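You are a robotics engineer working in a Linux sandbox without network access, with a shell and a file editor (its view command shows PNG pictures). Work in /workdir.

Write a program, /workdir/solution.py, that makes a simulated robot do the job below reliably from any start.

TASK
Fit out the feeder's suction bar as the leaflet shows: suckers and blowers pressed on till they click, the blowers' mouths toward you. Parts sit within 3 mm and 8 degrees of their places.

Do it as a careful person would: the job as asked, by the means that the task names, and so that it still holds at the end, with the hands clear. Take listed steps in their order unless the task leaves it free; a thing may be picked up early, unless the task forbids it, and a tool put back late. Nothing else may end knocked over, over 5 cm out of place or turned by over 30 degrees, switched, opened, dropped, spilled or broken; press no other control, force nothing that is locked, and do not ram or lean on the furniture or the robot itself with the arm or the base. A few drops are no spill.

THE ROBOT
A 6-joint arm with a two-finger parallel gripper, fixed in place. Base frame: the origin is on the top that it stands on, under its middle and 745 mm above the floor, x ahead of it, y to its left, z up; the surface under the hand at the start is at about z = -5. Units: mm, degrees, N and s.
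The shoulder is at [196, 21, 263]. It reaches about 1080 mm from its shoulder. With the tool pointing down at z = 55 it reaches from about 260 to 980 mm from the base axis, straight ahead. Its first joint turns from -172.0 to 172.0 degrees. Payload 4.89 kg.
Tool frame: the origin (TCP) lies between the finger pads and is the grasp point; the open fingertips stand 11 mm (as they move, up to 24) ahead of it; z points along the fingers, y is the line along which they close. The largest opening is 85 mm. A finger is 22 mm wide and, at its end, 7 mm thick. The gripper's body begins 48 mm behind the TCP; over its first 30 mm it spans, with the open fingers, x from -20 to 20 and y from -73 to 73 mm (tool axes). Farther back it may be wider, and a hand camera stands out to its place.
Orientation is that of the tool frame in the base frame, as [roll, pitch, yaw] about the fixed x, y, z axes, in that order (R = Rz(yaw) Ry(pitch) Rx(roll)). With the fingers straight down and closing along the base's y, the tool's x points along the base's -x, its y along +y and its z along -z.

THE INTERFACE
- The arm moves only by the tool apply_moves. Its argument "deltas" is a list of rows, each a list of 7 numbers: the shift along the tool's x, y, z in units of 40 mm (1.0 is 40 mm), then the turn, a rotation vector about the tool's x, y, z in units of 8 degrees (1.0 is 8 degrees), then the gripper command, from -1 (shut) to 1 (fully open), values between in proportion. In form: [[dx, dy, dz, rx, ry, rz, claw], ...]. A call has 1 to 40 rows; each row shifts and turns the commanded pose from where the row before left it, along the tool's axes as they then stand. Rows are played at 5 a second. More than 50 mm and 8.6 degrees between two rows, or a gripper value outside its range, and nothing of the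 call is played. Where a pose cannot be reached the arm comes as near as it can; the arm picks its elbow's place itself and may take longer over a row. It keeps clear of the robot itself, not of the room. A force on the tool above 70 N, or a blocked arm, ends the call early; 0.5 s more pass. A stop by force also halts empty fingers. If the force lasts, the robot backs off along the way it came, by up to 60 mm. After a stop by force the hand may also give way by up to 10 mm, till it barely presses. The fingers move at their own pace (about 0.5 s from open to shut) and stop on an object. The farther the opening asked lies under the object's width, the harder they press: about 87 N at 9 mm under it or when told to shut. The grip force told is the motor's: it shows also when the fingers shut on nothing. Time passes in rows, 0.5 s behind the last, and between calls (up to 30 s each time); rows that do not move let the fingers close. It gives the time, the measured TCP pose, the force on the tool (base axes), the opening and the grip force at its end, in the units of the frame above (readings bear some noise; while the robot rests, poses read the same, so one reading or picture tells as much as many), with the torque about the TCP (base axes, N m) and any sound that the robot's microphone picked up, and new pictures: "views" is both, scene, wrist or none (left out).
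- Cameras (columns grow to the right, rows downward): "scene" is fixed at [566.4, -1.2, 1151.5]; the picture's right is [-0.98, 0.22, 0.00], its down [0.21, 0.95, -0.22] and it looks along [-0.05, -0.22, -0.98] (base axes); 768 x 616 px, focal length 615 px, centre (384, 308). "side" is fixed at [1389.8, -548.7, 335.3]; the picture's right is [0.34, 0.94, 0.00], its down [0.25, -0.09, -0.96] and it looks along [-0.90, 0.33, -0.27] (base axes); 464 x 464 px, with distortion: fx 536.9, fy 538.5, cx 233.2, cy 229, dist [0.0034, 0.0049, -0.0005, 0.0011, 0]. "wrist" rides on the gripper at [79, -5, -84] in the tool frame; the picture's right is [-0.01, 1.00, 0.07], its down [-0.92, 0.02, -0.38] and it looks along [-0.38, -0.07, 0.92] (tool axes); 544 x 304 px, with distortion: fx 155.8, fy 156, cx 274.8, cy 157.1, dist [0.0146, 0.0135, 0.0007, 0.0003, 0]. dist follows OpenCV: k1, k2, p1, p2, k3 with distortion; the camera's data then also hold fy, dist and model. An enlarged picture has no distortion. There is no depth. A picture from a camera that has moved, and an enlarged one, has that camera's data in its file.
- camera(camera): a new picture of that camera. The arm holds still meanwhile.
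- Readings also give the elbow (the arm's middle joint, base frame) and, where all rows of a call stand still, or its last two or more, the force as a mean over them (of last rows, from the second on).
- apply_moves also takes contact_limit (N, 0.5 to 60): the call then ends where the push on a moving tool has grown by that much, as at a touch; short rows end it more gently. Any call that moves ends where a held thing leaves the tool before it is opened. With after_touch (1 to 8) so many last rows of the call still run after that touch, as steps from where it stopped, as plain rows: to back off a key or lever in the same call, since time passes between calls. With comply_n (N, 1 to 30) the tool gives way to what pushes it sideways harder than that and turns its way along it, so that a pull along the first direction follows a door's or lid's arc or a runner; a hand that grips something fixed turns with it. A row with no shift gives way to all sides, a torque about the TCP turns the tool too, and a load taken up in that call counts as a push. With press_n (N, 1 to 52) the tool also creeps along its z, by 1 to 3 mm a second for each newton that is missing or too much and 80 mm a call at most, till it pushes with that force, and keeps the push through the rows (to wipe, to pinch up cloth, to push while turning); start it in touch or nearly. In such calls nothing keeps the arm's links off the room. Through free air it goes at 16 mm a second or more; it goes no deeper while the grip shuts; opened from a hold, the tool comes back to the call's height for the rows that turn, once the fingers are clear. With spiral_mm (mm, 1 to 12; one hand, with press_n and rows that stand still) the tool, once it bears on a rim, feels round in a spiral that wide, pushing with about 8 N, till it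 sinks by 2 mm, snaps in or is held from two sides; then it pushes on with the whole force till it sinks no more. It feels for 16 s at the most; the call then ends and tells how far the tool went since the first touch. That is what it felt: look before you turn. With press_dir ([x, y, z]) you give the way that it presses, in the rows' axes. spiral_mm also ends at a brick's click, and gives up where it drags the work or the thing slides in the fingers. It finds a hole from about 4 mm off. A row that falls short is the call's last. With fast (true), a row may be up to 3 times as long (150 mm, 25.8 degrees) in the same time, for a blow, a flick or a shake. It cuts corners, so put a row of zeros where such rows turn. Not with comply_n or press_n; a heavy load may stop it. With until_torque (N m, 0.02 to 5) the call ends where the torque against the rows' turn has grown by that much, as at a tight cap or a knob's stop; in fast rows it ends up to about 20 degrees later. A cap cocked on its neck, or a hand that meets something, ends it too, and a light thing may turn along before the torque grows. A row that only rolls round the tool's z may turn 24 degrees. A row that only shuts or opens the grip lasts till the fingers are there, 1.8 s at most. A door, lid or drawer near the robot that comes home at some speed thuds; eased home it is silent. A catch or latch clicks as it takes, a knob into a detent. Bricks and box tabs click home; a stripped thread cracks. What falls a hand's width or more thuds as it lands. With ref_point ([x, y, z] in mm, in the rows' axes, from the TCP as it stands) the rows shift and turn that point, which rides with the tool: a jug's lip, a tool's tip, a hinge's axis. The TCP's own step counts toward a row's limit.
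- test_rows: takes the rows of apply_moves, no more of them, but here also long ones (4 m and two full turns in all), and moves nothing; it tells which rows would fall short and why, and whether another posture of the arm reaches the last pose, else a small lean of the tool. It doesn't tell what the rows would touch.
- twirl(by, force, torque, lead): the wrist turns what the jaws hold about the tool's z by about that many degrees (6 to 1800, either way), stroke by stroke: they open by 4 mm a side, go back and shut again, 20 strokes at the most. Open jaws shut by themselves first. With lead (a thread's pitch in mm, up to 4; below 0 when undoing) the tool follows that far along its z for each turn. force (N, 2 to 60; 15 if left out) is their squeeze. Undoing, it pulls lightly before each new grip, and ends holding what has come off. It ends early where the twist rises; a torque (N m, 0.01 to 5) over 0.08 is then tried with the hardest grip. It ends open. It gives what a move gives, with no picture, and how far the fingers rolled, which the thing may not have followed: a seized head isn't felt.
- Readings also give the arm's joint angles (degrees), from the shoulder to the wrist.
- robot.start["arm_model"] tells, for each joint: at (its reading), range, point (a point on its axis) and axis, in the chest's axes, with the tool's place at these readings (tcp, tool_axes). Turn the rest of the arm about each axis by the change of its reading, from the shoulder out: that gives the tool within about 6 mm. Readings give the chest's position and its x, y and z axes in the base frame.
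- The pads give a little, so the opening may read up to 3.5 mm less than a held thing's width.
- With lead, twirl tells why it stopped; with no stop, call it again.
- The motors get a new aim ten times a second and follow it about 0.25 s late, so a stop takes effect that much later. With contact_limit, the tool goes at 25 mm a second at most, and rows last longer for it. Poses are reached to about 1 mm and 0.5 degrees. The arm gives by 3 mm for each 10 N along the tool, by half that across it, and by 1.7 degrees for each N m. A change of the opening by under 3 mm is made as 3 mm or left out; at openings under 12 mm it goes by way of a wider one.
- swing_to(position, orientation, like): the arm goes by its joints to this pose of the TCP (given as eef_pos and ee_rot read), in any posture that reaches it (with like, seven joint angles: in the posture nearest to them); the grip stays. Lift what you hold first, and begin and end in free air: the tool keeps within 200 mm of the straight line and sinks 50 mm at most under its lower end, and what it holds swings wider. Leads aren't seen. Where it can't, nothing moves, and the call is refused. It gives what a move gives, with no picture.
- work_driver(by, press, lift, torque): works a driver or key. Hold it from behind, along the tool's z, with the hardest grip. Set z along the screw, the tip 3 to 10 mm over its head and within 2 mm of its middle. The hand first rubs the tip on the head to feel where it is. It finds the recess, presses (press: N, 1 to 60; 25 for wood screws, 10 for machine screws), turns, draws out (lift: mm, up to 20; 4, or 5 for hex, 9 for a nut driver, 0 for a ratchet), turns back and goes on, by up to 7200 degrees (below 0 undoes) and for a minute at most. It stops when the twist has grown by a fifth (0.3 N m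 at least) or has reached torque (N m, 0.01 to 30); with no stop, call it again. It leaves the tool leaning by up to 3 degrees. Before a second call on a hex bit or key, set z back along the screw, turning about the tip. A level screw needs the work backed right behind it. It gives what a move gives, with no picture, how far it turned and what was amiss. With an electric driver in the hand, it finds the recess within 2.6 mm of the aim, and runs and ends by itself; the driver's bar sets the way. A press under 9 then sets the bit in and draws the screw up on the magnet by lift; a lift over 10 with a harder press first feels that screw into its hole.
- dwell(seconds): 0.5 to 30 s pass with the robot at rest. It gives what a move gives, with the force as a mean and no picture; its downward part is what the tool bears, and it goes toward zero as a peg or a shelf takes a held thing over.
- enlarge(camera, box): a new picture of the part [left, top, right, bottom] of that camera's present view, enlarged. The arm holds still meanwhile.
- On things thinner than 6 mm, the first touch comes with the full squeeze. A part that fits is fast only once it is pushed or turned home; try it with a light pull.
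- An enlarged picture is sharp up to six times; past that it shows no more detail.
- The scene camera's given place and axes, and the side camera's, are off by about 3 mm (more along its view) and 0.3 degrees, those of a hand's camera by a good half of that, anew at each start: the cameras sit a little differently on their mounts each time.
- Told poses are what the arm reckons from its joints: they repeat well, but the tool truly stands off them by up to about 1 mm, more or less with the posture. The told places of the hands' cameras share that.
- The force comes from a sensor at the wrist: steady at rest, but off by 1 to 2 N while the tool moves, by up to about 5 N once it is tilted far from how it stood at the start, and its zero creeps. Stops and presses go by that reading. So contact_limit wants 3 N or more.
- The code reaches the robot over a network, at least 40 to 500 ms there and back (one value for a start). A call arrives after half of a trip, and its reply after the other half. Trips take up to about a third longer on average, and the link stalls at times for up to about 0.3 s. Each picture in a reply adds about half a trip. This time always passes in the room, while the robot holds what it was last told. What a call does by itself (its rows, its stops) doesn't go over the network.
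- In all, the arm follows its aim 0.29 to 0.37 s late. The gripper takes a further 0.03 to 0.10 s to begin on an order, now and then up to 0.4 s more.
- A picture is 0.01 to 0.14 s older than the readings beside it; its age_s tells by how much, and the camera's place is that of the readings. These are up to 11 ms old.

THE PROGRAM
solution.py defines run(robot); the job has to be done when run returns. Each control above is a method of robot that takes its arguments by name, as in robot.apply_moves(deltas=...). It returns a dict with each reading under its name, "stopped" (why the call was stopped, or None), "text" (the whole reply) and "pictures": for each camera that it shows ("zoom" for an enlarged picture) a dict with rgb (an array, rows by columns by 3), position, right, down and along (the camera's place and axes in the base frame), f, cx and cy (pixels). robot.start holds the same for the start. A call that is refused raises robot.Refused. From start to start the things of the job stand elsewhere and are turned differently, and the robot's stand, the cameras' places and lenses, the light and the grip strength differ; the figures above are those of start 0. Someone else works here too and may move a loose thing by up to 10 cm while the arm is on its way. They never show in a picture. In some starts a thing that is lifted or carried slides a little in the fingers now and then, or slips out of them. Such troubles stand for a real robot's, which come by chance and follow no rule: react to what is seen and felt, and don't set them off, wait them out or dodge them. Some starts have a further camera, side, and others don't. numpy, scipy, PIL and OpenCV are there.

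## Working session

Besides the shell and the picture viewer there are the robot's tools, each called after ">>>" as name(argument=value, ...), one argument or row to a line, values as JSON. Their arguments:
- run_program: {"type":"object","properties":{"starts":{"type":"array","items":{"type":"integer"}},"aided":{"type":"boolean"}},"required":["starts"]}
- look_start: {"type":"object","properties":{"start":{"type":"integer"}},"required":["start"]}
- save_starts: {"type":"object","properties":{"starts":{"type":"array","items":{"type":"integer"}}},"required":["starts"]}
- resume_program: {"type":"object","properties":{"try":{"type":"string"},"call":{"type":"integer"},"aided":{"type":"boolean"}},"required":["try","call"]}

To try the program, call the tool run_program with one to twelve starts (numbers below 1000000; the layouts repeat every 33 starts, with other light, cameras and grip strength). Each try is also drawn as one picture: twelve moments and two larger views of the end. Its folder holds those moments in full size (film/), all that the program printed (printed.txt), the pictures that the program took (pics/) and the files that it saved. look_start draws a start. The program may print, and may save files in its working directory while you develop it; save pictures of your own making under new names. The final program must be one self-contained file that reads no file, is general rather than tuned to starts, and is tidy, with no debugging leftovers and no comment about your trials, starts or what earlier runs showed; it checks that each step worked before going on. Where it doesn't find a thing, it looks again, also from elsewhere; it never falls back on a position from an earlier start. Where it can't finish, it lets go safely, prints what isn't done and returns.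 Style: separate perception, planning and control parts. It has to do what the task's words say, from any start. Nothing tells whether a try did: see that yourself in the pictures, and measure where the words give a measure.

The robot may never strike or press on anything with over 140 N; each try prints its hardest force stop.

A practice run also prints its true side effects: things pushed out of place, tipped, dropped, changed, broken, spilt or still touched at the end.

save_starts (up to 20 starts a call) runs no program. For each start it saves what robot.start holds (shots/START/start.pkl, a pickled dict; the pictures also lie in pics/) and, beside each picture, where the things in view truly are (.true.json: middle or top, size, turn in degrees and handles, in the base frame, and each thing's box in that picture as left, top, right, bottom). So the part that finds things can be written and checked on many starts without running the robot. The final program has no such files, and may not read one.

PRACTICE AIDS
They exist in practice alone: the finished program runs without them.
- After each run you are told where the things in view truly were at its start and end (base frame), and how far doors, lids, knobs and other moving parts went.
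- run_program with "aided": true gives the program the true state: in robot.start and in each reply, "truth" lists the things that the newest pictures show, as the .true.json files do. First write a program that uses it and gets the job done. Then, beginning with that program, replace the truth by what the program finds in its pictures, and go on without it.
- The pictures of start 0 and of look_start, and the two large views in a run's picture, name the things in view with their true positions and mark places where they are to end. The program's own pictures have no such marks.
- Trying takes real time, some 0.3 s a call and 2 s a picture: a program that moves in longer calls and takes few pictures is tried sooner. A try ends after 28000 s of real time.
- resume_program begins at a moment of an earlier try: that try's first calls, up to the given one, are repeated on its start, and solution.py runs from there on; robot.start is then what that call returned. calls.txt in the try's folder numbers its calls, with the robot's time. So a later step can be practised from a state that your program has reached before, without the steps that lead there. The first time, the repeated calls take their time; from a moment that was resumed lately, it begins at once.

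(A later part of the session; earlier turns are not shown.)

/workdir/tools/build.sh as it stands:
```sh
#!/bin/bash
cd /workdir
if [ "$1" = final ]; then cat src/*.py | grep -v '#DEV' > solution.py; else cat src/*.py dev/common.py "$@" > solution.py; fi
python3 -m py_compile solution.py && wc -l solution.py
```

```bash
cd /workdir && cat dev/resume.py; tools/build.sh; cat tools/showcase.py tools/cases.py | head -120
```

```text
_ts=Scout.take_stock; _run=run
def _first(self,kinds):
    Scout.take_stock=_ts
    for k in LEAFLET_ORDER:
        got=[self.inspect(k,s,from_here=False) for s in k.seats]
        if not all(got): break
    print('seated',[(k.colour,s.x) for k,s in self.world.seated]); _F[0].pressed|=set(self.world.seated)
    _K.append(k); _ts(self,kinds)
Scout.take_stock=_first; _F=[]; _K=[]
def run(robot):
    patch(robot)
    if 'arm_model' not in robot.start: robot.start.update(_MODEL)
    arm=Arm(robot); scout=Scout(arm,Cameras(robot,arm)); f=Fitter(arm,scout); _F.append(f); f.MOST_STEPS=14; f.MOST_REPEATS=3
    try:
        scout.survey(); f.fit(_K[0]); print('done')
    except Setback as s: print('stop',s)
2493 solution.py
exec(open('tools/ld.py').read()); exec(open('tools/cases.py').read())
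rows=pickle.load(open('/tmp/rows.pkl','rb'))
ims=[]
for a in sys.argv[1:]:
    s,k=a.split(':'); d='runs/012_start'+s; k=int(k)
    name,n,view,(kind,spot,bar,_),T=cases(d)[k]
    r=max([r for r in rows if r[:2]==(d,k)],key=lambda r:r[7]*r[8][0])
    im=crop(view,Part(kind,r[9],bar.scale),34,300); cv2.putText(im,a+' '+kind.colour,(3,15),0,.55,(0,255,255),1); ims.append(im)
while len(ims)%5: ims.append(0*ims[0])
cv2.imwrite('/tmp/m.png',np.vstack([np.hstack(ims[i:i+5]) for i in range(0,len(ims),5)]))
def log(*a): pass
def note_fit(*a): pass
KINDS={k.name:k for k in LEAFLET_ORDER}
def decv(v):
    return View(dict(rgb=cv2.imdecode(v['png'],1),right=v['axes'][:,0],down=v['axes'][:,1],along=v['axes'][:,2],position=v['eye'],f=v['focal'][0],fy=v['focal'][1],cx=v['centre'][0]+.5,cy=v['centre'][1]+.5,dist=v['dist']),blockers=[Box(p,-h,h) for p,h in v['boxes']]+[Capsule(*c) for c in v.get('caps',[])],bench_tint=v.get('bench_tint'))
def cases(d):
    def dec(x):
        if isinstance(x,list): return [dec(y) for y in x]
        if isinstance(x,tuple):
            return {'part':lambda:Part(KINDS[x[1]],x[2],x[3]),'bar':lambda:Bar(x[1],x[2]),'kind':lambda:KINDS[x[1]],'seat':lambda:[s for s in SEATS if s.x==x[1]][0]}[x[0]]()
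        return x
    out=[]
    with open(d+'/cases.pkl','rb') as f:
        while True:
            try: name,n,v,a,T=pickle.load(f)
            except EOFError: break
            view=decv(v)
            out.append((name,n,view,[dec(x) for x in a],T))
    return out
def crop(view,part,r=22,size=400,contour=True):
    c=view.project(part.middle); h=r*view.pixels_per_mm(part.middle); up=size/2/h
    M=np.array([[up,0,size/2-c[0]*up],[0,up,size/2-c[1]*up]])
    im=cv2.warpAffine(view.rgb[:,:,::-1].copy(),M,(size,size),flags=cv2.INTER_CUBIC)
    if contour:
        for p in view.project(apply(part.frame,shown_contour(part,view,[])[:,:3])):
            u,v=np.round(M@np.r_[p,1]).astype(int)
            if 0<=u<size-1 and 0<=v<size-1: im[v,u]=(255,0,255); im[v,u+1]=(255,0,255)
    return im
def undump(f):
    D=pickle.load(open(f,'rb')); P=lambda t:Part(KINDS[t[0]],t[1],t[2])
    w=World(Kinematics(D['start']),Hand(D['cam'])); w.bar=D['bar'] and Bar(*D['bar'])
    if D['hm']:
        w.height_map=HeightMap.__new__(HeightMap); w.height_map.origin,w.height_map.heights,w.height_map.field=D['hm'][0],D['hm'][1],D['hm'][2].astype(float)
    w.loose=[P(t) for t in D['loose']]; w.seated={(KINDS[t[0]],[s for s in SEATS if s.x==x][0]):P(t) for x,t in D['seated']}
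    D['load']=D['load'] and Load(P(D['load'][0]),D['load'][1])
    return w,D
def seat_upto(w,kind):
    for k in LEAFLET_ORDER:
        if k is kind: break
        w.loose=[p for p in w.loose if p.kind is not k]
        for s in k.seats: w.seated[k,s]=Part(k,w.bar.home(k,s),w.bar.scale)
def draw_world(w,f,spots=()):
    h=w.height_map; im=cv2.applyColorMap(np.uint8(h.heights/330*255),cv2.COLORMAP_VIRIDIS); im=cv2.resize(im,None,fx=4,fy=4,interpolation=0)
    P=lambda p:tuple(int(v) for v in ((p-h.origin)[1::-1]/10*4+2))
    for b in w.bar.boxes: cv2.polylines(im,[cv2.convexHull(np.array([P(c) for c in b.corners()]))],True,(255,255,255))
    cv2.polylines(im,[cv2.convexHull(np.array([P(c) for c in STAND_PLATE.corners()]))],True,(0,0,0))
    for p in w.loose: cv2.circle(im,P(p.middle),4,(0,0,255),-1)
    for c,s in spots: cv2.putText(im,'%d'%c,P(s),0,0.3,(0,255,255))
    cv2.imwrite(f,im)
```

>>> run_program(
  starts=[1003],
)

```text
start 1003: the program ran to its end; ended at 797 s after 506 calls; force stops 0; side effects: none; picture: runs/065_start1003/film.png
truly, at the start (base frame, mm): 
truly, at the end (base frame, mm): 
red blower: it has shifted in the fingers
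red blower: the fingers met something over its seat
red blower: the fingers met something over its seat
red blower: the fingers met something over its seat
red blower: the fingers met something over its seat
red blower: the fingers met something over its seat
red blower: the fingers met something over its seat
red blower: the fingers met something over its seat
stopping: gave up on the red blowers
not done: a red blower is not put on; a red blower is not turned
```

```bash
cd /workdir && grep -v "fit[0-9]" runs/065_start1003/log.txt | awk '/fetch red/{f=1} f' | head -150; grep -n "lead" runs/065_start1003/log.txt | head -40
```

```text
  538 fetch red [ 139.5 -361.3    2.2] tilt 90 yaw 48 lean 40 w 31
  543    hover [ 139.5 -360.1    2.2] moved [-0.   1.2  0. ] merit 0.47 
  557    grip 30.0 of 30.6, 39 N [ 1.2 -0.4 -2.4]
  558 deliver -75 yaw -60 lean -50 descent 38.0
  566       held kept [ 0.5 -0.2  0.4] ang 0.0 sup 0.24 squash 1.00
  566       held slid [ 0.6 -0.2  0.5] ang 5.3 sup 0.43 squash 1.00
  566    load 
  566    aim: bar [ 0.7 -0.7  0. ] hand [-2.9 -1.3 -0.4] [-3.7  5.3 -2.7]
  566 PRINT red blower: it has shifted in the fingers
  566 deliver 75 yaw -165 lean -45 descent 38.0
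  574       held kept [-0.1 -0.2 -0.1] ang 0.0 sup 0.39 squash 1.00
  574       held slid [ 0. -0.  0.] ang 3.3 sup 0.42 squash 1.00
  574    load 
  574    aim: bar [0.2 0.5 0. ] hand [ 0.2  0.  -0. ] [-0.5  0.  -0.6]
  587    pushed 28, 6.6 over floor
  595    dab [0. 0. 0.] touch 0.1 now 0.1 side [-0.2  1.1]
  607    dab [1.3 0.  0. ] touch 0.1 now 0.1 side [0.4 0.1]
  619    dab [0.7 1.1 0. ] touch 0.1 now 0.1 side [0.5 1.3]
  631    dab [-0.6  1.1  0. ] touch 0.3 now 0.3 side [-0.7  0.8]
  644    dab [-1.3  0.   0. ] touch 1.2 now 1.2 side [-1.8  0.1]
  656    dab [-0.7 -1.1  0. ] touch 0.3 now 0.3 side [-1.1 -0.7]
  664    dab [ 0.6 -1.1  0. ] touch -0.1 now -0.1 side [ 0.9 -1.3]
  676    dab [2.6 0.  0. ] touch -0.2 now -0.2 side [ 2.1 -0.2]
  689    dab [2.3 1.3 0. ] touch -0.1 now -0.1 side [2.3 0.7]
  701    dab [1.3 2.3 0. ] touch -0.1 now -0.1 side [0.9 2.7]
  713    dab [0.  2.6 0. ] touch -0.1 now -0.1 side [0.1 3. ]
  719    dab [-1.3  2.3  0. ] touch 0.0 now 0.0 side [-1.5  2.3]
  740    pushed 15, -0.0 over floor
  745    dab [-2.3  1.3  0. ] touch 1.2 now 6.9 side [-2.  0.]
  745       held kept [0.1 0.3 0. ] ang 0.0 sup 0.18 squash 1.00
  745       held slid [-0.3  0.2 -0.3] ang 4.1 sup 0.24 squash 1.00
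  745    load 
  745    depth 6.9 side [-1.9  0. ] F [ 0.9 -0.1 -2.6] grip 29.6 64
  749    seated: height 7.9 angle 100.5 
  749 twist 100 yaw 170 lean 0
  757 PRINT red blower: the fingers met something over its seat
  757 twist 100 yaw 170 lean 0
  763 PRINT red blower: the fingers met something over its seat
  763 twist 100 yaw 170 lean 0
  770 PRINT red blower: the fingers met something over its seat
  770 twist 100 yaw 170 lean 0
  776 PRINT red blower: the fingers met something over its seat
  776 twist 100 yaw 170 lean 0
  782 PRINT red blower: the fingers met something over its seat
  782 twist 100 yaw 170 lean 0
  789 PRINT red blower: the fingers met something over its seat
  789 twist 100 yaw 170 lean 0
  795 PRINT red blower: the fingers met something over its seat
  795 PRINT stopping: gave up on the red blowers
  796 END clicks 4 rss (244, (-1, -1), (-1, -1))
  796 PRINT not done: a red blower is not put on; a red blower is not turned
6:   57    lead scene brass [ 281. -412.] merit 0.62 
8:   57    lead scene brass [ 467. -394.] merit 0.44 
10:   57    lead scene black [ 349. -598.] merit 0.88 
12:   57    lead scene black [ 539. -730.] merit 0.94 
14:   57    lead scene blue [ 213. -552.] merit 0.85 
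16:   57    lead scene blue [ 747. -760.] merit 0.02 
18:   57    lead scene blue [ 751. -762.] merit 0.02 
20:   57    lead scene blue [ 747. -762.] merit 0.02 
22:   57    lead scene red [ 143. -356.] merit 0.64 
24:   57    lead scene steel [ 715. -620.] merit 0.00 
26:   57    lead scene steel [ 717. -682.] merit 0.00 
28:   57    lead scene steel [ 263. -832.] merit 0.00 
30:   57    lead scene steel [ 751. -732.] merit 0.00 
32:   57    lead wrist blue [ 159. -478.] merit 0.68 
34:   57    lead wrist red [-107. -396.] merit 0.66 
36:   57    lead wrist steel [  45. -452.] merit 0.57 
38:   57    lead wrist steel [ 233. -788.] merit 0.00 
40:   57    lead wrist steel [  557. -1058.] merit 0.00 
42:   57    lead wrist steel [-123. -528.] merit 0.00 
44:   78    lead scene steel [  41. -532.] merit 0.78 
```

View /workdir/runs/065_start1003/film.png

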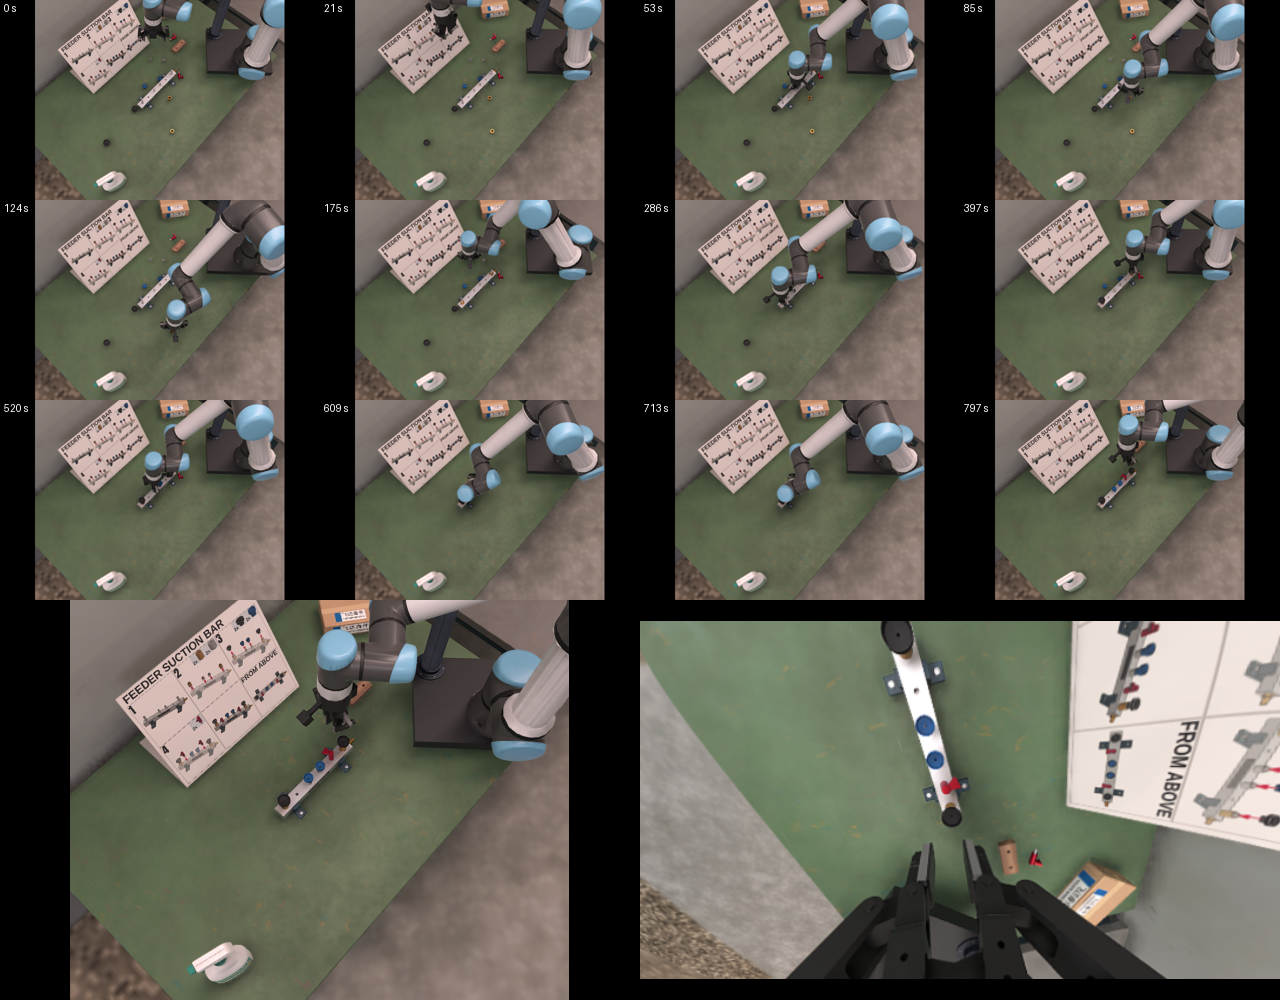

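```bash
cd /workdir && grep -n "fit[0-9]" runs/065_start1003/log.txt | tail -7; ls runs/065_start1003 | tail -12; ls runs/065_start1003/pics | tail -8; cat tools/mont.py; python3 tools/mont.py /tmp/m.png 3 520 $(ls runs/065_start1003/fit*.jpg | tail -6)
```

```text
166:  506       fit047 blue sup 0.78 (True, 0)
172:  538       fit048 blue sup 0.86 (True, 0)
175:  543       fit049 red sup 0.47 (True, 90)
181:  566       fit050 red sup 0.43 (True, 5)
188:  574       fit051 red sup 0.39 (True, 0)
208:  745       fit052 red sup 0.24 (False, 4)
211:  749       fit053 red sup 0.32 (True, 1)
fit046.jpg
fit047.jpg
fit048.jpg
fit049.jpg
fit050.jpg
fit051.jpg
fit052.jpg
fit053.jpg
log.txt
pics
printed.txt
solution.py
385_zoom.json
385_zoom.png
388_zoom.json
388_zoom.png
527_zoom.json
527_zoom.png
530_zoom.json
530_zoom.png
import sys, cv2, numpy as np
def mont(ims, cols, w=None, labels=None):
    if w: ims=[cv2.resize(i,(w,int(i.shape[0]*w/i.shape[1])),interpolation=cv2.INTER_AREA if w<i.shape[1] else cv2.INTER_CUBIC) for i in ims]
    H=max(i.shape[0] for i in ims); W=max(i.shape[1] for i in ims)
    rows=(len(ims)+cols-1)//cols
    out=np.zeros((rows*H,cols*W,3),np.uint8)
    for k,i in enumerate(ims):
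        if i.ndim==2: i=cv2.cvtColor(i,cv2.COLOR_GRAY2BGR)
        out[k//cols*H:k//cols*H+i.shape[0],k%cols*W:k%cols*W+i.shape[1]]=i
        if labels: cv2.putText(out,str(labels[k]),(k%cols*W+3,k//cols*H+14),0,0.5,(0,255,255),1)
    return out
if __name__=='__main__':
    out,cols,w=sys.argv[1],int(sys.argv[2]),int(sys.argv[3])
    fs=sys.argv[4:]
    cv2.imwrite(out,mont([cv2.imread(f) for f in fs],cols,w or None,['/'.join(f.split('/')[-3::2])[-28:-4] for f in fs]))
```

View /tmp/m.png

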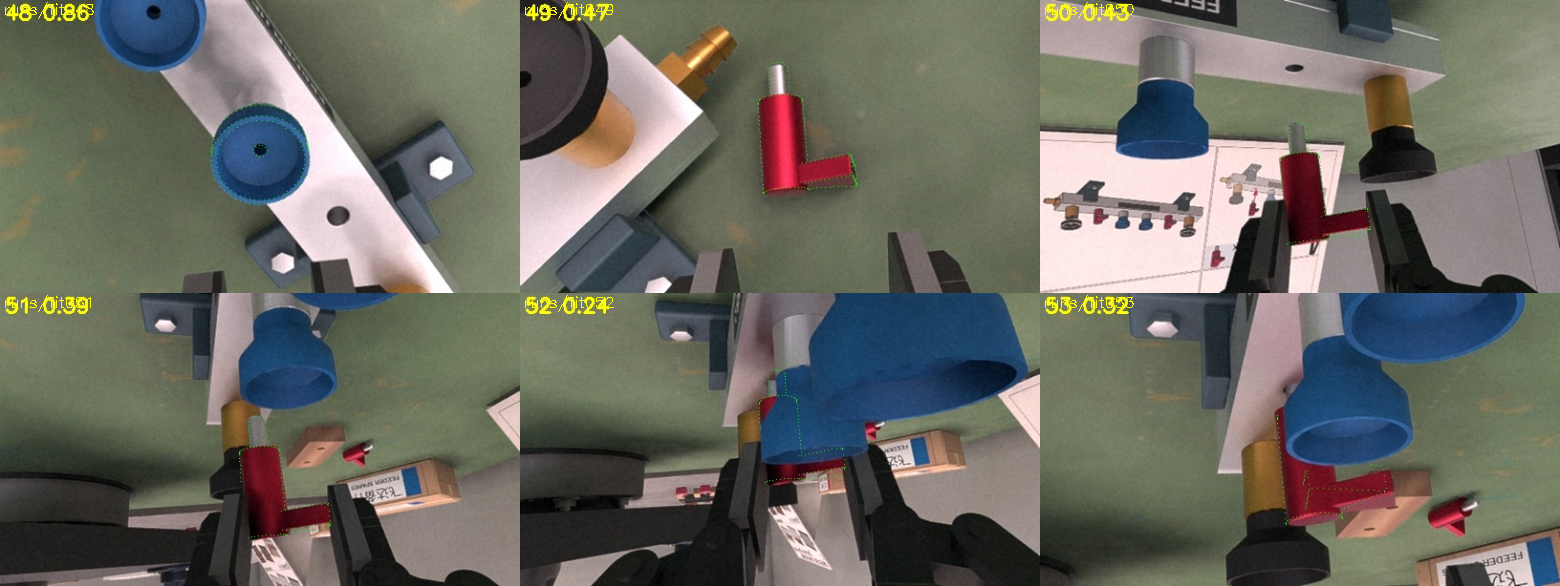

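```bash
cd /workdir && cat src/30_world.py src/32_plans.py
```

```text
# ======================================================================================
# Planning
# ======================================================================================


class World:
    """What is known of the bench, and how much room it leaves the arm."""
    BENCH, BAR, PARTS, THINGS, ROBOT, WALL = range(6)
    AMPLE = np.array([14.0, 14.0, 14.0, 35.0, 20.0, 14.0])

    def __init__(self, kinematics, hand):
        self.kinematics, self.hand = kinematics, hand
        self.bar = None
        self.height_map = None
        self.loose = []      # parts on the bench
        self.seated = {}     # parts on the bar, by (kind, seat)
        self.tried = []      # parts as they were set down since the last one went on the bar
        self.failed = []     # the hand's poses at the grasps that have failed since the last good one

    def without(self, part):
        """The world as it will be once a loose part has been taken up."""
        later = copy(self)
        later.loose = [other for other in self.loose if other is not part]
        return later

    def parts(self, but=None):
        return [part for part in (*self.loose, *self.seated.values()) if part is not but]

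    def near(self, part, reach):
        """The other parts and the pieces of the bar that are within some reach of a part."""
        return [thing for thing in self.parts(part) + self.bar.boxes if thing.distance(part.middle) < reach]

    def free_seats(self, kind):
        return [seat for seat in kind.seats if (kind, seat) not in self.seated]

    def stock(self, kind):
        return [part for part in self.loose if part.kind is kind]

    def missing(self, kind):
        return len(self.free_seats(kind)) > len(self.stock(kind))

    def is_vacant(self, point):
        return all(part.distance(point) > 2 for part in self.parts())

    def gaps(self, pose, opening, held=None, ignore=None):
        """The room to spare toward the bench, the bar, the parts, other things, the robot and the wall.

        Below zero, the pose is too tight. A held part is given in tool axes.
        """
        joints = self.kinematics.joints(pose)
        if joints is None:
            return np.full_like(self.AMPLE, -100.0)
        balls = self.hand.balls(opening)
        hand = np.c_[apply(pose, balls[:, :3]), balls[:, 3] + 0.8 + 0.04 * (FINGER_REACH - balls[:, 2])]
        if held is not None:
            hand = np.vstack([hand, np.c_[apply(pose, held.points), np.full(len(held.points), -1.0)]])
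        links = self.kinematics.links(joints)
        upper, fore, elbow, *wrist = (link.balls() for link in links[1:])
        outer = np.vstack([hand, *wrist])
        gaps = self.AMPLE.copy()
        gaps[self.ROBOT] = min(gap(STAND + (links[0],), outer) - 8, gap(links[1:3], hand) - 8,
                               gap(links[1:2], wrist[-1]) - 8, gap(STAND[2:3], np.vstack([upper[6:], fore])) - 8)
        if self.bar is None:
            gaps[self.WALL] = joints[1] + 5     # until the wall's place is known, the upper arm stays upright
        else:
            low = outer[outer[:, 2] - outer[:, 3] < self.bar.centre[2] + 75]
            gaps[self.BENCH] = np.min(outer[:, 2] - outer[:, 3]) - self.bar.bench_level
            arm = np.vstack([outer, elbow])
            gaps[self.WALL] = ROOM_BEHIND_BAR - np.max(apply(inverse(self.bar.pose), arm[:, :3])[:, 1] + arm[:, 3])
            if len(low):
                middle = low[:, :3].mean(0)
                span = np.max(np.linalg.norm(low[:, :3] - middle, axis=1) + low[:, 3]) + 14
                gaps[self.BAR] = gap([box for box in self.bar.boxes if box.distance(middle) < span], low)
                gaps[self.PARTS] = gap([part for part in self.parts(ignore)
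                                        if np.linalg.norm(part.middle - middle) < span + 35], low)
        if self.height_map is not None:
            beyond_shoulder = np.linalg.norm(upper[:, :2] - self.kinematics.root[:2], axis=1) > 240
            arm = np.vstack([outer, fore, upper[beyond_shoulder]])
            # The map overstates low things most, so low down some overlap with it is borne.
            arm[:, 3] -= np.interp(arm[:, 2] - self.bar.bench_level, (20, 150), (22, 8))
            gaps[self.THINGS] = gap([self.height_map], arm)
        return np.minimum(gaps, self.AMPLE)

    def tightness(self, poses, opening, held=None, ignore=None):
        """A cost for how little room there is at some poses; infinite if one of them is too tight."""
        least = self.AMPLE
        for pose in poses:
            least = np.minimum(least, self.gaps(pose, opening, held, ignore))
            if least.min() < 0:
                return np.inf
        return (1 - least / self.AMPLE) ** 3 @ (0, 15, 20, 90, 50, 20)

    def open_spots(self):
        """Some spots on the bench, each with a cost. The best are handy, roomy and not yet tried."""
        spots = apply(self.bar.pose, lattice((X, 420, 35), (Y, 420, 35))) * (1, 1, 0) + Z * self.bar.bench_level
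        things = self.bar.boxes + self.parts() + [self.height_map, STAND_PLATE]
        room = np.min([thing.distance(spots + Z * 5) for thing in things], 0)
        stretch = np.linalg.norm([self.kinematics.within_reach(spot, 380, 720) - spot for spot in spots], axis=1)
        costs = np.maximum(100 - room, 0) + 0.03 * np.linalg.norm(spots - self.bar.centre, axis=1) + 0.3 * stretch
        costs += 60 * sum(np.linalg.norm(spots - part.middle, axis=1) < 80 for part in self.tried)
        chosen = []
        for k in np.argsort(costs):
            if len(chosen) < 36 and room[k] > 45 and all(np.linalg.norm(spots[k] - spot) > 60 for _, spot in chosen):
                chosen.append((costs[k], spots[k]))
        return chosen


def gap(things, balls):
    """The least distance between some things and some balls."""
    return min((np.min(thing.distance(balls[:, :3]) - balls[:, 3]) for thing in things), default=np.inf)


def backed_off(pose, distances):
    return [pose @ shift(-Z * distance) for distance in distances]


def raised(pose, heights):
    return [shift(Z * height) @ pose for height in heights]


def effort(world, start, goal):
    """A cost for the way from a pose, if one is given, to a goal; infinite if that is out of reach."""
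    there, here = (None if pose is None else world.kinematics.joints(pose) for pose in (goal, start))
    if there is None or here is None:
        return np.inf if there is None else 0.0
    return 0.02 * np.linalg.norm(goal[:3, 3] - start[:3, 3]) + 0.04 * abs(there[-1] - here[-1])


def cheapest(candidates, further_cost, enough=40):
    """The cheapest of some (cost, choice), or (inf, None). A further cost, which takes time to work
    out, is added to the most promising ones until enough of them have proved feasible."""
    best = (np.inf, None)
    for cost, choice in sorted(candidates, key=lambda candidate: candidate[0]):
        if cost >= best[0] or enough == 0:
            break
        cost += further_cost(choice)
        enough -= cost < np.inf
        if cost < best[0]:
            best = (cost, choice)
    return best


LOOKOUT_LEVEL = 400.0
TRAVEL_LEVELS = (0, 110, 150, 200, 280, LOOKOUT_LEVEL)


def viewpoint(world, position, yaw, opening):
    """A free pose near a position, with the fingers down and the camera's side about toward yaw."""
    candidates = [(abs(twist) + 0.3 * abs(aside) + 0.3 * (nearest - 330) + 0.3 * up,
                   hand_pose(world.kinematics.within_reach(position + np.cross(Z, unit(position)) * aside,
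                                                           nearest, 760) + Z * up, yaw + twist))
                  for twist in (0, 20, -20) for aside in (0, 80, -80, 160, -160)
                  for nearest in (330, 400, 470) for up in (0, 40)]
    return cheapest(candidates, lambda pose: world.tightness([pose], opening))[1]


def lookouts(world, frame, opening):
    """High poses round the origin of a frame, from which the wrist camera looks over the bench."""
    poses = [viewpoint(world, apply(frame, (x, y, 0)) * (1, 1, 0) + Z * LOOKOUT_LEVEL,
                       azimuth(frame[:3, 0]) + yaw, opening)
             for x, y, yaw in ((260, 0, 180), (0, 170, 90), (-260, 0, 0), (0, -170, -90))]
    return [pose for pose in poses if pose is not None]


def close_viewpoints(world, spot, opening, start):
    """Up to two poses from which the wrist camera has a slanting, open view of a spot, from different sides."""
    things = [thing for thing in world.parts() + world.bar.boxes if 8 < thing.distance(spot) < 120]
    around = spot + lattice((X, 10, 10), (Y, 10, 10))

    def further_cost(pose):
        eye = apply(pose, world.hand.eye)
        hidden = np.mean(np.any([thing.hides(eye, around) for thing in things], 0))
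        return 150 * hidden + world.tightness(raised(pose, (0, 60, 140)), opening)

    candidates = [(abs(lean + 20) + 0.2 * distance, yaw, hand_pose(spot, yaw, lean) @ shift((20, 0, -distance)))
                  for yaw in range(0, 360, 30) for lean in (-20, 0, 20) for distance in (115, 160)]
    for _ in range(2):
        pose = cheapest([(cost + effort(world, start, pose), pose) for cost, _, pose in candidates], further_cost)[1]
        if pose is not None:
            yield pose
            candidates = [c for c in candidates if abs(wrap(c[1] - azimuth(pose[:3, 1]) - 90)) > 70]


def joint_path(kinematics, stations, step):
    """Poses along straight runs in joint space, no farther apart than one row of a move may go."""
    poses = []
    for a, b in zip(stations, stations[1:]):
        fine = [kinematics.pose(joints) for joints in np.linspace(a, b, 13)]
        rows = [max(np.linalg.norm(q[:3, 3] - p[:3, 3]) / step, np.linalg.norm(rotation_between(p, q)) / 7.5,
                    np.abs(b - a).max() / 120) for p, q in zip(fine, fine[1:])]
        progress = np.r_[0, np.cumsum(rows)]
        even = np.linspace(0, progress[-1], int(np.ceil(progress[-1])) + 1)
        shares = np.interp(even, progress, np.linspace(0, 1, 13))
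        poses += [kinematics.pose(a + (b - a) * share) for share in shares[1:]]
    return poses


def route(world, start, start_joints, goal, opening, held):
    """The lowest way from one pose to another with as much room as there is at its ends, and more
    toward other things in between, or else the roomiest one. None if all are too tight."""
    kinematics = world.kinematics

    def over(pose, level, drawn_in):
        position = np.array([*pose[:2, 3], max(pose[2, 3], level)])
        if drawn_in:
            return hand_pose(kinematics.within_reach(position, 440, 740), azimuth(pose[:3, 1]) + 90)
        return shift(position - pose[:3, 3]) @ pose

    def shortfall(pose):
        gaps, wanted = world.gaps(pose, opening, held), at_ends.copy()
        away = min(np.linalg.norm((pose - end)[:2, 3]) for end in (start, goal))
        wanted[World.THINGS] = min(wanted[World.THINGS] + 0.25 * away, World.AMPLE[World.THINGS])
        if np.any(gaps < np.minimum(at_ends, 2) - (2, 2, 2, 15, 8, 8)):
            return np.inf
        return np.max(np.maximum(wanted - gaps, 0) + 4 * np.maximum(np.minimum(wanted, 6) - gaps - 2, 0))

    def best_way(ends):
        """The best of the ways that pass over these ends."""
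        best = (np.inf, None)
        for level, *drawn_in in itertools.product(TRAVEL_LEVELS, *[(False, True)] * len(ends)):
            stations = [kinematics.joints(over(end, level, drawn)) for end, drawn in zip(ends, drawn_in)]
            stations.append(kinematics.joints(goal))
            if any(joints is None for joints in stations) or (any(drawn_in) and level < 150):
                continue
            stations = [start_joints] + stations[int(np.abs(stations[0] - start_joints).max() < 1):]
            worst = 0.0
            for pose in joint_path(kinematics, stations, 16):
                worst = max(worst, shortfall(pose))
                if worst >= best[0] - 2:
                    break
            else:
                best = (worst, joint_path(kinematics, stations, 40 if held is None else 30))
                if best[0] < 3:
                    break
        return best[1]

    at_start = world.gaps(start, opening, held) if kinematics.joints(start) is not None else World.AMPLE
    at_ends = np.minimum(at_start, world.gaps(goal, opening, held))
    return best_way([start, goal]) or best_way([start]) or best_way([goal])


HOVER = 55.0             # the hand comes in and leaves along its fingers by this much
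LIFT = 45.0              # a part goes straight up from the bench, and down to it, by this much
STAND_OFF = 25.0         # a part waits so far over its seat that the camera sees both
DRAG = 40.0              # a part is drawn so far out of a corner
LEANS = (0, -10, 10, -20, 20, -30, 30, -37, 40, 46, 52, 58)


@dataclass
class Load:
    """What the hand holds."""
    part: Part           # in tool axes
    width: float         # between the pads


@dataclass
class Grasp:
    part: Part
    pose: np.ndarray     # of the hand
    width: float
    opening: float       # on the way in
    flipped: bool = False     # a part with two like ends has the other one as its top
    skew: float = 0.0         # the jaws turn the part by this angle as they shut

    @property
    def hover(self):
        return self.pose @ shift(-Z * HOVER)

    @cached_property
    def load(self):
        part = self.part.turned(self.part.pose[:3, 0] * 180 * self.flipped)
        in_line = turn_about(part.grip_point, Z * self.skew) @ part.pose
        return Load(part.at(inverse(self.pose) @ in_line), self.width)

    def moved_to(self, part):
        """The same grasp of a part that was seen anew, or None if that rests in another way."""
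        if part.pose[2, :3] @ self.part.pose[2, :3] < 0.99:
            return None
        yaw = 0.0 if abs(part.axis[2]) > 0.9 else wrap(azimuth(part.axis) - azimuth(self.part.axis))
        swapped = part.kind.reversible and abs(yaw) > 90
        motion = shift(part.grip_point) @ turn(Z * (yaw + 180 * swapped)) @ shift(-self.part.grip_point)
        return replace(self, part=part, pose=motion @ self.pose, flipped=self.flipped != swapped)


@dataclass
class Placement:
    pose: np.ndarray     # of the hand when it lets go
    opening: float       # to let go
    descent: float       # length of the straight way down to it
    seat: Seat = None    # none on the bench


@dataclass
class Stroke:
    """Work on a part that is on the bar: the hand comes in to the first pose and leaves from the last."""
    poses: list
    opening: float


def pad_contact(held):
    """The length of a part's widest band that lies between the pads."""
    z = np.arange(0.25, held.kind.height, 0.5)
    band = apply(held.frame, z[np.interp(z, *zip(*held.kind.outline)) >= held.kind.grip[1], None] * Z)
    return 0.5 * np.sum((np.abs(band[:, 0]) < FINGER_HALF_WIDTH - 1.5) & (band[:, 2] < FINGER_REACH - 0.5))


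def mouth_gap(hand, load, opening):
    """How near the fingers come to the mouth of a blower that they take by its body."""
< truncated lines 309-313 >
...return load.part.mouth_distance(fingers[fingers[:, 2] > -20] - way_in).min()


def fingertip_edge(pose):
    """The middle of the lower edge of the fingertips."""
    return min(apply(pose, [(side * FINGER_HALF_WIDTH, 0, FINGER_REACH) for side in (1, -1)]), key=lambda p: p[2])


def hand_on(point, yaw, lean, floor, side=0.0, depth=8.0):
    """The hand with a point so deep between its fingertips, but no lower than a floor allows."""
    pose = hand_pose(point, yaw, lean) @ shift((side, 0, depth - FINGER_REACH))
    return shift(Z * max(floor + (1.3 if lean else 2.5) - fingertip_edge(pose)[2], 0)) @ pose


def grasps_of_standing(part, bar):
    """Costs and grasps, these without any opening to spare."""
    ahead = azimuth((part if part.kind.has_mouth else bar).pose[:3, 0])
    for yaw, lean in itertools.product(range(0, 360, 15), LEANS):
        for side, depth in ((0, 9), (5, 9), (-5, 9), (0, 2)):
            pose = hand_on(part.grip_point, ahead + yaw, lean, part.floor, side, depth)
            cost = abs(lean - LEANS[-1] * (part.axis[2] < 0)) + 2 * abs(side) + 9 - depth
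            yield cost, Grasp(part, pose, part.width, part.width)


def grasps_of_lying(part):
    """A blower on its side is best taken from mouth to back, since the hand can then lean far toward its top."""
    if part.kind.has_mouth and part.pose[2, 0] < -0.5:
        holds = [(0, apply(part.frame, Z * z), part.width, False) for z in (part.kind.grip[0], 18, 27)]
    elif part.kind.has_mouth:
        span = (MOUTH_X[1] + 1) * part.scale + part.width / 2
        head = apply(part.frame, Z * np.mean(MOUTH_Z)) + unit(part.pose[:3, 0] * (1, 1, 0)) * (span - part.width) / 2
        holds = [(0, head, span, False), (20, part.grip_point, part.width, False)]
    else:
        holds = [(abs(along), part.grip_point + part.axis * along, part.width, along < 0)
                 for along in (1, 5, -1, -5)[:4 if part.kind.reversible else 1]]
    for (cost, point, width, flipped), yaw, lean in itertools.product(holds, (0, 180), LEANS):
        pose = hand_on(point, azimuth(part.axis) + yaw, lean, part.floor)
        yield cost + 0.2 * abs(lean), Grasp(part, pose, width, width, flipped)


def makeshift_grasps(part):
    """A lying part taken by its ends, or a blower's body at a slant. That only serves to bring it into the open."""
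    length = np.ptp(part.points @ unit(part.axis * (1, 1, 0)))
    for yaw, lean, side in itertools.product((90, -90), LEANS, (0, 5, -5)):
        pose = hand_on((part.foot + part.top) / 2, azimuth(part.axis) + yaw, lean, part.floor, side)
        yield 40 + abs(lean) + abs(side), Grasp(part, pose, length, length)
    for yaw, lean, skew in itertools.product((0, 180), LEANS, (18, -18, 36, -36) * part.kind.has_mouth):
        pose = hand_on(part.grip_point, azimuth(part.axis) + skew + yaw, lean, part.floor)
        yield 40 + abs(lean) + abs(skew), Grasp(part, pose, part.width, part.width + 0.8 * abs(skew), skew=skew)


def plan_lift(world, grasp):
    """The cost and the poses of taking a grasped part away, straight up or else back along the fingers."""
    up = raised(grasp.pose, (8, 25, LIFT))
    back = up[:1] + backed_off(up[0], (18, 36, HOVER))
    return cheapest([(0, up), (5, back)],
                    lambda poses: 0.3 * world.tightness(poses, grasp.width, grasp.load.part, grasp.part))


def grasp_cost(world, grasp):
    loads = [grasp.load, replace(grasp, skew=0).load] if grasp.skew else [grasp.load]
    failures = sum(is_near(pose, grasp.pose, 20) for pose in world.failed)
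    if (failures > 1 or pad_contact(grasp.load.part) < (3.5 if grasp.part.tilt > 150 else 5)
            or min(mouth_gap(world.hand, load, grasp.opening) for load in loads) < 1.2):
        return np.inf
    cost = world.tightness(backed_off(grasp.pose, (0, 12, 30, HOVER)), grasp.opening, ignore=grasp.part)
    if cost < np.inf:
        eye = apply(grasp.hover, world.hand.eye)
        hidden = np.any([thing.hides(eye, grasp.part.points) for thing in world.near(grasp.part, 80)], 0)
        cost += 40 * np.mean(hidden) + 20 * failures + plan_lift(world, grasp)[0]
    return cost


def placement_cost(world, load, placement):
    pose = placement.pose
    cost = world.tightness(backed_off(pose, (0, 15, HOVER)), placement.opening)
    if cost < np.inf:
        cost += 0.3 * world.tightness(raised(pose, (placement.descent / 2, placement.descent)), load.width)
        neighbours = [part for (_, seat), part in world.seated.items() if seat != placement.seat]
        if gap(neighbours, np.c_[apply(pose, load.part.points), np.ones(len(load.part.points))]) < 0:
            return np.inf
    return cost


def seat_candidates(world, load, seat):
    """Ways to bring a load down on a seat. What stays short of home slides or is pressed down."""
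    kind, bar = load.part.kind, world.bar
    home, travel = bar.home(kind, seat), kind.travel * bar.scale
    hand = home @ inverse(load.part.pose)
    lean = angle_between(hand[:3, 2], -Z)
    least, most = max(bar.centre[2] + 1.5 - fingertip_edge(hand)[2], 0), travel - kind.engagement
    if least > most or lean > 68 or apply(hand, world.hand.eye)[2] < bar.centre[2] + seat.height + 10:
        return
    square = azimuth(bar.pose[:3, 0]) - azimuth(hand[:3, 1])
    spins = [(square + spin, 30 * kind.has_mouth) for spin in range(0, 360, 15)] + [(0, 0)] * kind.has_mouth
    for (spin, twisting), short in itertools.product(spins, {least, min(least + 8, most), most}):
        pose = shift(Z * short) @ home @ turn(Z * spin) @ inverse(load.part.pose)
        for spare, more in ((9, 0), (3.5, 6)):
            yield (0.6 * lean + 4 * short + twisting + more,
                   Placement(pose, load.width + spare, travel - short + STAND_OFF, seat))


def plan_seating(world, load, start=None):
    """The cost and the best way of bringing a load on a free seat, where it can then be turned as it belongs."""
    def further_cost(placement):
        cost, part = placement_cost(world, load, placement), load.part.at(placement.pose @ load.part.pose)
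        return cost if cost == np.inf or can_twist(world, part, world.bar.misfit(part, placement.seat)[1]) else np.inf

    return cheapest([(cost + effort(world, start, placement.pose), placement)
                     for seat in world.free_seats(load.part.kind)
                     for cost, placement in seat_candidates(world, load, seat)], further_cost)


def restful_leans(held, tried):
    """Costs and leans of the hand at which a held part is near to resting. The right way up is best,
    and any other way gets dearer each time that it is tried."""
    def miss(rest, lean):
        up, wanted = (hand_pose(0 * Z, 0, lean) @ held.pose)[2, :3], rest[2, :3]
        if held.kind.has_mouth:
            return angle_between(up, wanted)
        return abs(angle_between(np.abs(up) if held.kind.reversible else up, Z) - angle_between(wanted, Z))

    for rest in resting_poses(held.kind):
        lean = min(range(-38, 60, 2), key=lambda lean: miss(rest, lean) + 0.1 * abs(lean))
        if miss(rest, lean) < (3 if abs(rest[2, 2]) > 0.9 else 40):
            tilt = angle_between(rest[:3, 2], Z)
            yield tilt * (4 + sum(abs(part.tilt - tilt) < 14 for part in tried)) + 2 * miss(rest, lean), lean


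class Clearing:
    """The free stretches of the bench, where a part is set down to be taken anew."""
    HEADINGS = range(0, 360, 15)

    def __init__(self, world):
        self.world, self.spots = world, world.open_spots()
        self._retake_costs = {}

    def _retake_cost(self, spot, heading):
        """How tight it is for the hand to lean far over the top of a part that lies about toward a heading."""
        def tightness(lean):
            top = spot + apply(turn(Z * heading), (15, 0, 8))
            left, right = (hand_on(top, heading + 180 + error, lean, spot[2]) for error in (4, -4))
            return self.world.tightness([left, right, *backed_off(left, [HOVER + 25]), *raised(right, [LIFT])], 40)

        if (*spot, heading) not in self._retake_costs:
            self._retake_costs[(*spot, heading)] = cheapest([(0, LEANS[-1]), (80, LEANS[-3])], tightness)[0]
        return self._retake_costs[(*spot, heading)]

    def plan_set_down(self, load, start=None):
        """The cost and the best way of putting a load down, if possible where the next grasp can seat it."""
        def placement(choice):
            spot, heading = choice
            return Placement(shift(spot) @ turn(Z * heading) @ at_origin, load.width + 8, LIFT)

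        def room_cost(choice):
            planned = placement(choice)
            return effort(self.world, start, planned.pose) + placement_cost(self.world, load, planned)

        def room_and_retake_cost(choice):
            cost = self._retake_cost(*choice) if abs(part.axis[2]) < 0.9 else 0.0
            return cost if cost == np.inf else cost + room_cost(choice)

        for unrest, lean in sorted(restful_leans(load.part, self.world.tried)):
            pose = hand_pose(0 * Z, 0, lean) @ shift(-load.part.middle)
            part = load.part.at(pose @ load.part.pose)
            lowest = min(part.points[:, 2].min(), fingertip_edge(pose)[2] - 1.3)
            at_origin = shift(-Z * lowest) @ turn(-Z * azimuth(part.axis)) @ pose
            choices = [(unrest + cost, (spot, heading)) for cost, spot in self.spots for heading in self.HEADINGS]
            for detour, further_cost in ((0, room_and_retake_cost), (200, room_cost)):
                cost, choice = cheapest(choices, further_cost, 60)
                if choice:
                    return cost + detour, placement(choice)
        return np.inf, None


def plan_grasp(world, part, start, for_seat):
    """The best grasp of a part to bring it either on a seat or into the open, or None."""
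    later, onward_costs = world.without(part), {}
    plan_onward = partial(plan_seating, later) if for_seat else Clearing(later).plan_set_down

    def further_cost(grasp):
        held = grasp.load.part
        mouth = held.pose[:3, 0] * part.kind.has_mouth
        key = (round(grasp.width), *np.round(held.middle), *np.round(held.axis * 20), *np.round(mouth * 5))
        cost = grasp_cost(world, grasp) if onward_costs.get(key, 0) < np.inf else np.inf
        if cost < np.inf and key not in onward_costs:
            onward_costs[key] = plan_onward(grasp.load)[0]
        return cost + onward_costs.get(key, 0)

    if abs(part.axis[2]) > 0.9:
        grasps = grasps_of_standing(part, world.bar)
    else:
        grasps = [*grasps_of_lying(part), *(() if for_seat else makeshift_grasps(part))]
    return cheapest([(cost + more + effort(world, start, grasp.pose), replace(grasp, opening=grasp.opening + spare))
                     for cost, grasp in grasps for spare, more in ((12, 0), (5, 8))],
                    further_cost, 200 if len(world.tried) > 1 else 40)[1]


def choose_grasp(world, kind, start):
    """A grasp that brings a part of this kind on a seat, or at least into the open, or that takes
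    a neighbour out of its way. None if there is no such grasp."""
    parts = sorted(world.stock(kind), key=lambda part: part.distance(start[:3, 3]))
    neighbours = [other for part in parts for other in world.loose
                  if other.kind is not kind and other.distance(part.middle) < 50]
    options = [(part, True) for part in parts] + [(part, False) for part in parts + neighbours]
    return next(filter(None, (plan_grasp(world, part, start, for_seat) for part, for_seat in options)), None)


def best_stroke(world, part, start, candidates):
    def further_cost(stroke):
        poses = stroke.poses + [pose for end in {0, len(stroke.poses) - 1}
                                for pose in backed_off(stroke.poses[end], (20, HOVER))]
        cost = world.tightness(poses, stroke.opening, ignore=part)
        if cost < np.inf and np.ptp([world.kinematics.joints(pose)[-1] for pose in poses]) > 200:
            return np.inf
        return cost

    return cheapest([(cost + effort(world, start, stroke.poses[0]), stroke) for cost, stroke in candidates],
                    further_cost)[1]


def twists(world, part, angle, step):
    """Costs and strokes that turn a blower in its hole by an angle, in steps of at most so many degrees."""
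    opening, angles = part.width + 7, np.linspace(0, angle, int(abs(angle) / step) + 2)
    for lean, yaw in itertools.product(LEANS, (0, 180)):
        grip = hand_on(part.top - Z * 6, azimuth(part.pose[:3, 0]) + yaw, lean, -np.inf)
        if mouth_gap(world.hand, Grasp(part, grip, part.width, opening).load, opening) > 0.4:
            yield abs(lean), Stroke([turn_about(part.middle, Z * a) @ grip for a in angles], opening)


def can_twist(world, part, angle):
    return abs(angle) < 1 or any(world.tightness(stroke.poses, stroke.opening) < np.inf
                                 for _, stroke in twists(world, part, angle, 30))


def plan_twist(world, part, angle, start):
    """A stroke that turns a blower in its hole by an angle, or by a share of it where room is short."""
    return best_stroke(world, part, start, [(cost + 200 * (1 - share), stroke) for share in (1, 0.5, 0.25)
                                            for cost, stroke in twists(world, part, angle * share, 7)])


def fingertips_on(world, point, yaw_step):
    """Costs and poses that set the fingertips, or their lower edge if the hand leans, on a point."""
    for yaw, lean in itertools.product(range(0, 360, yaw_step), range(-36, 49, 6)):
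        pose = hand_pose(point, azimuth(world.bar.pose[:3, 0]) + yaw, lean)
        yield 2 * abs(lean), pose @ shift((FINGER_HALF_WIDTH * np.sign(lean), 0, -FINGER_REACH))


def plan_press(world, point, opening, start, part=None):
    return best_stroke(world, part, start,
                       [(cost, Stroke([pose], opening)) for cost, pose in fingertips_on(world, point, 15)])


def plan_drag(world, part, start):
    """A stroke that sets the shut fingertips on a part and draws it away from what stands next to it."""
    def room(way, things):
        return gap(things, np.c_[part.points + way, np.zeros(len(part.points))])

    things, candidates = world.near(part, 120), []
    on_axis = apply(part.frame, Z * part.kind.height * np.array([[0.5], [0.15], [0.85]]))
    for way in circle((0, 0, 0), DRAG, 16)[:, :3] @ world.bar.pose[:3, :3].T:
        if min(room(way * share, things) for share in np.linspace(0.1, 1, 8)) > min(room(0 * way, things), 0) - 1:
            rolling = np.linalg.norm(np.cross(part.axis, unit(way)))
            cost = 25 * rolling + 2 * (DRAG - min(room(way, things + [world.height_map]), DRAG))
            for k, point in enumerate(on_axis * (1, 1, 0) + Z * part.points[:, 2].max()):
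                candidates += [(cost + more + 10 * (k > 0), Stroke([pose, shift(way / 2) @ pose, shift(way) @ pose], 0))
                               for more, pose in fingertips_on(world, point, 45)]
    return best_stroke(world, part, start, candidates)
```

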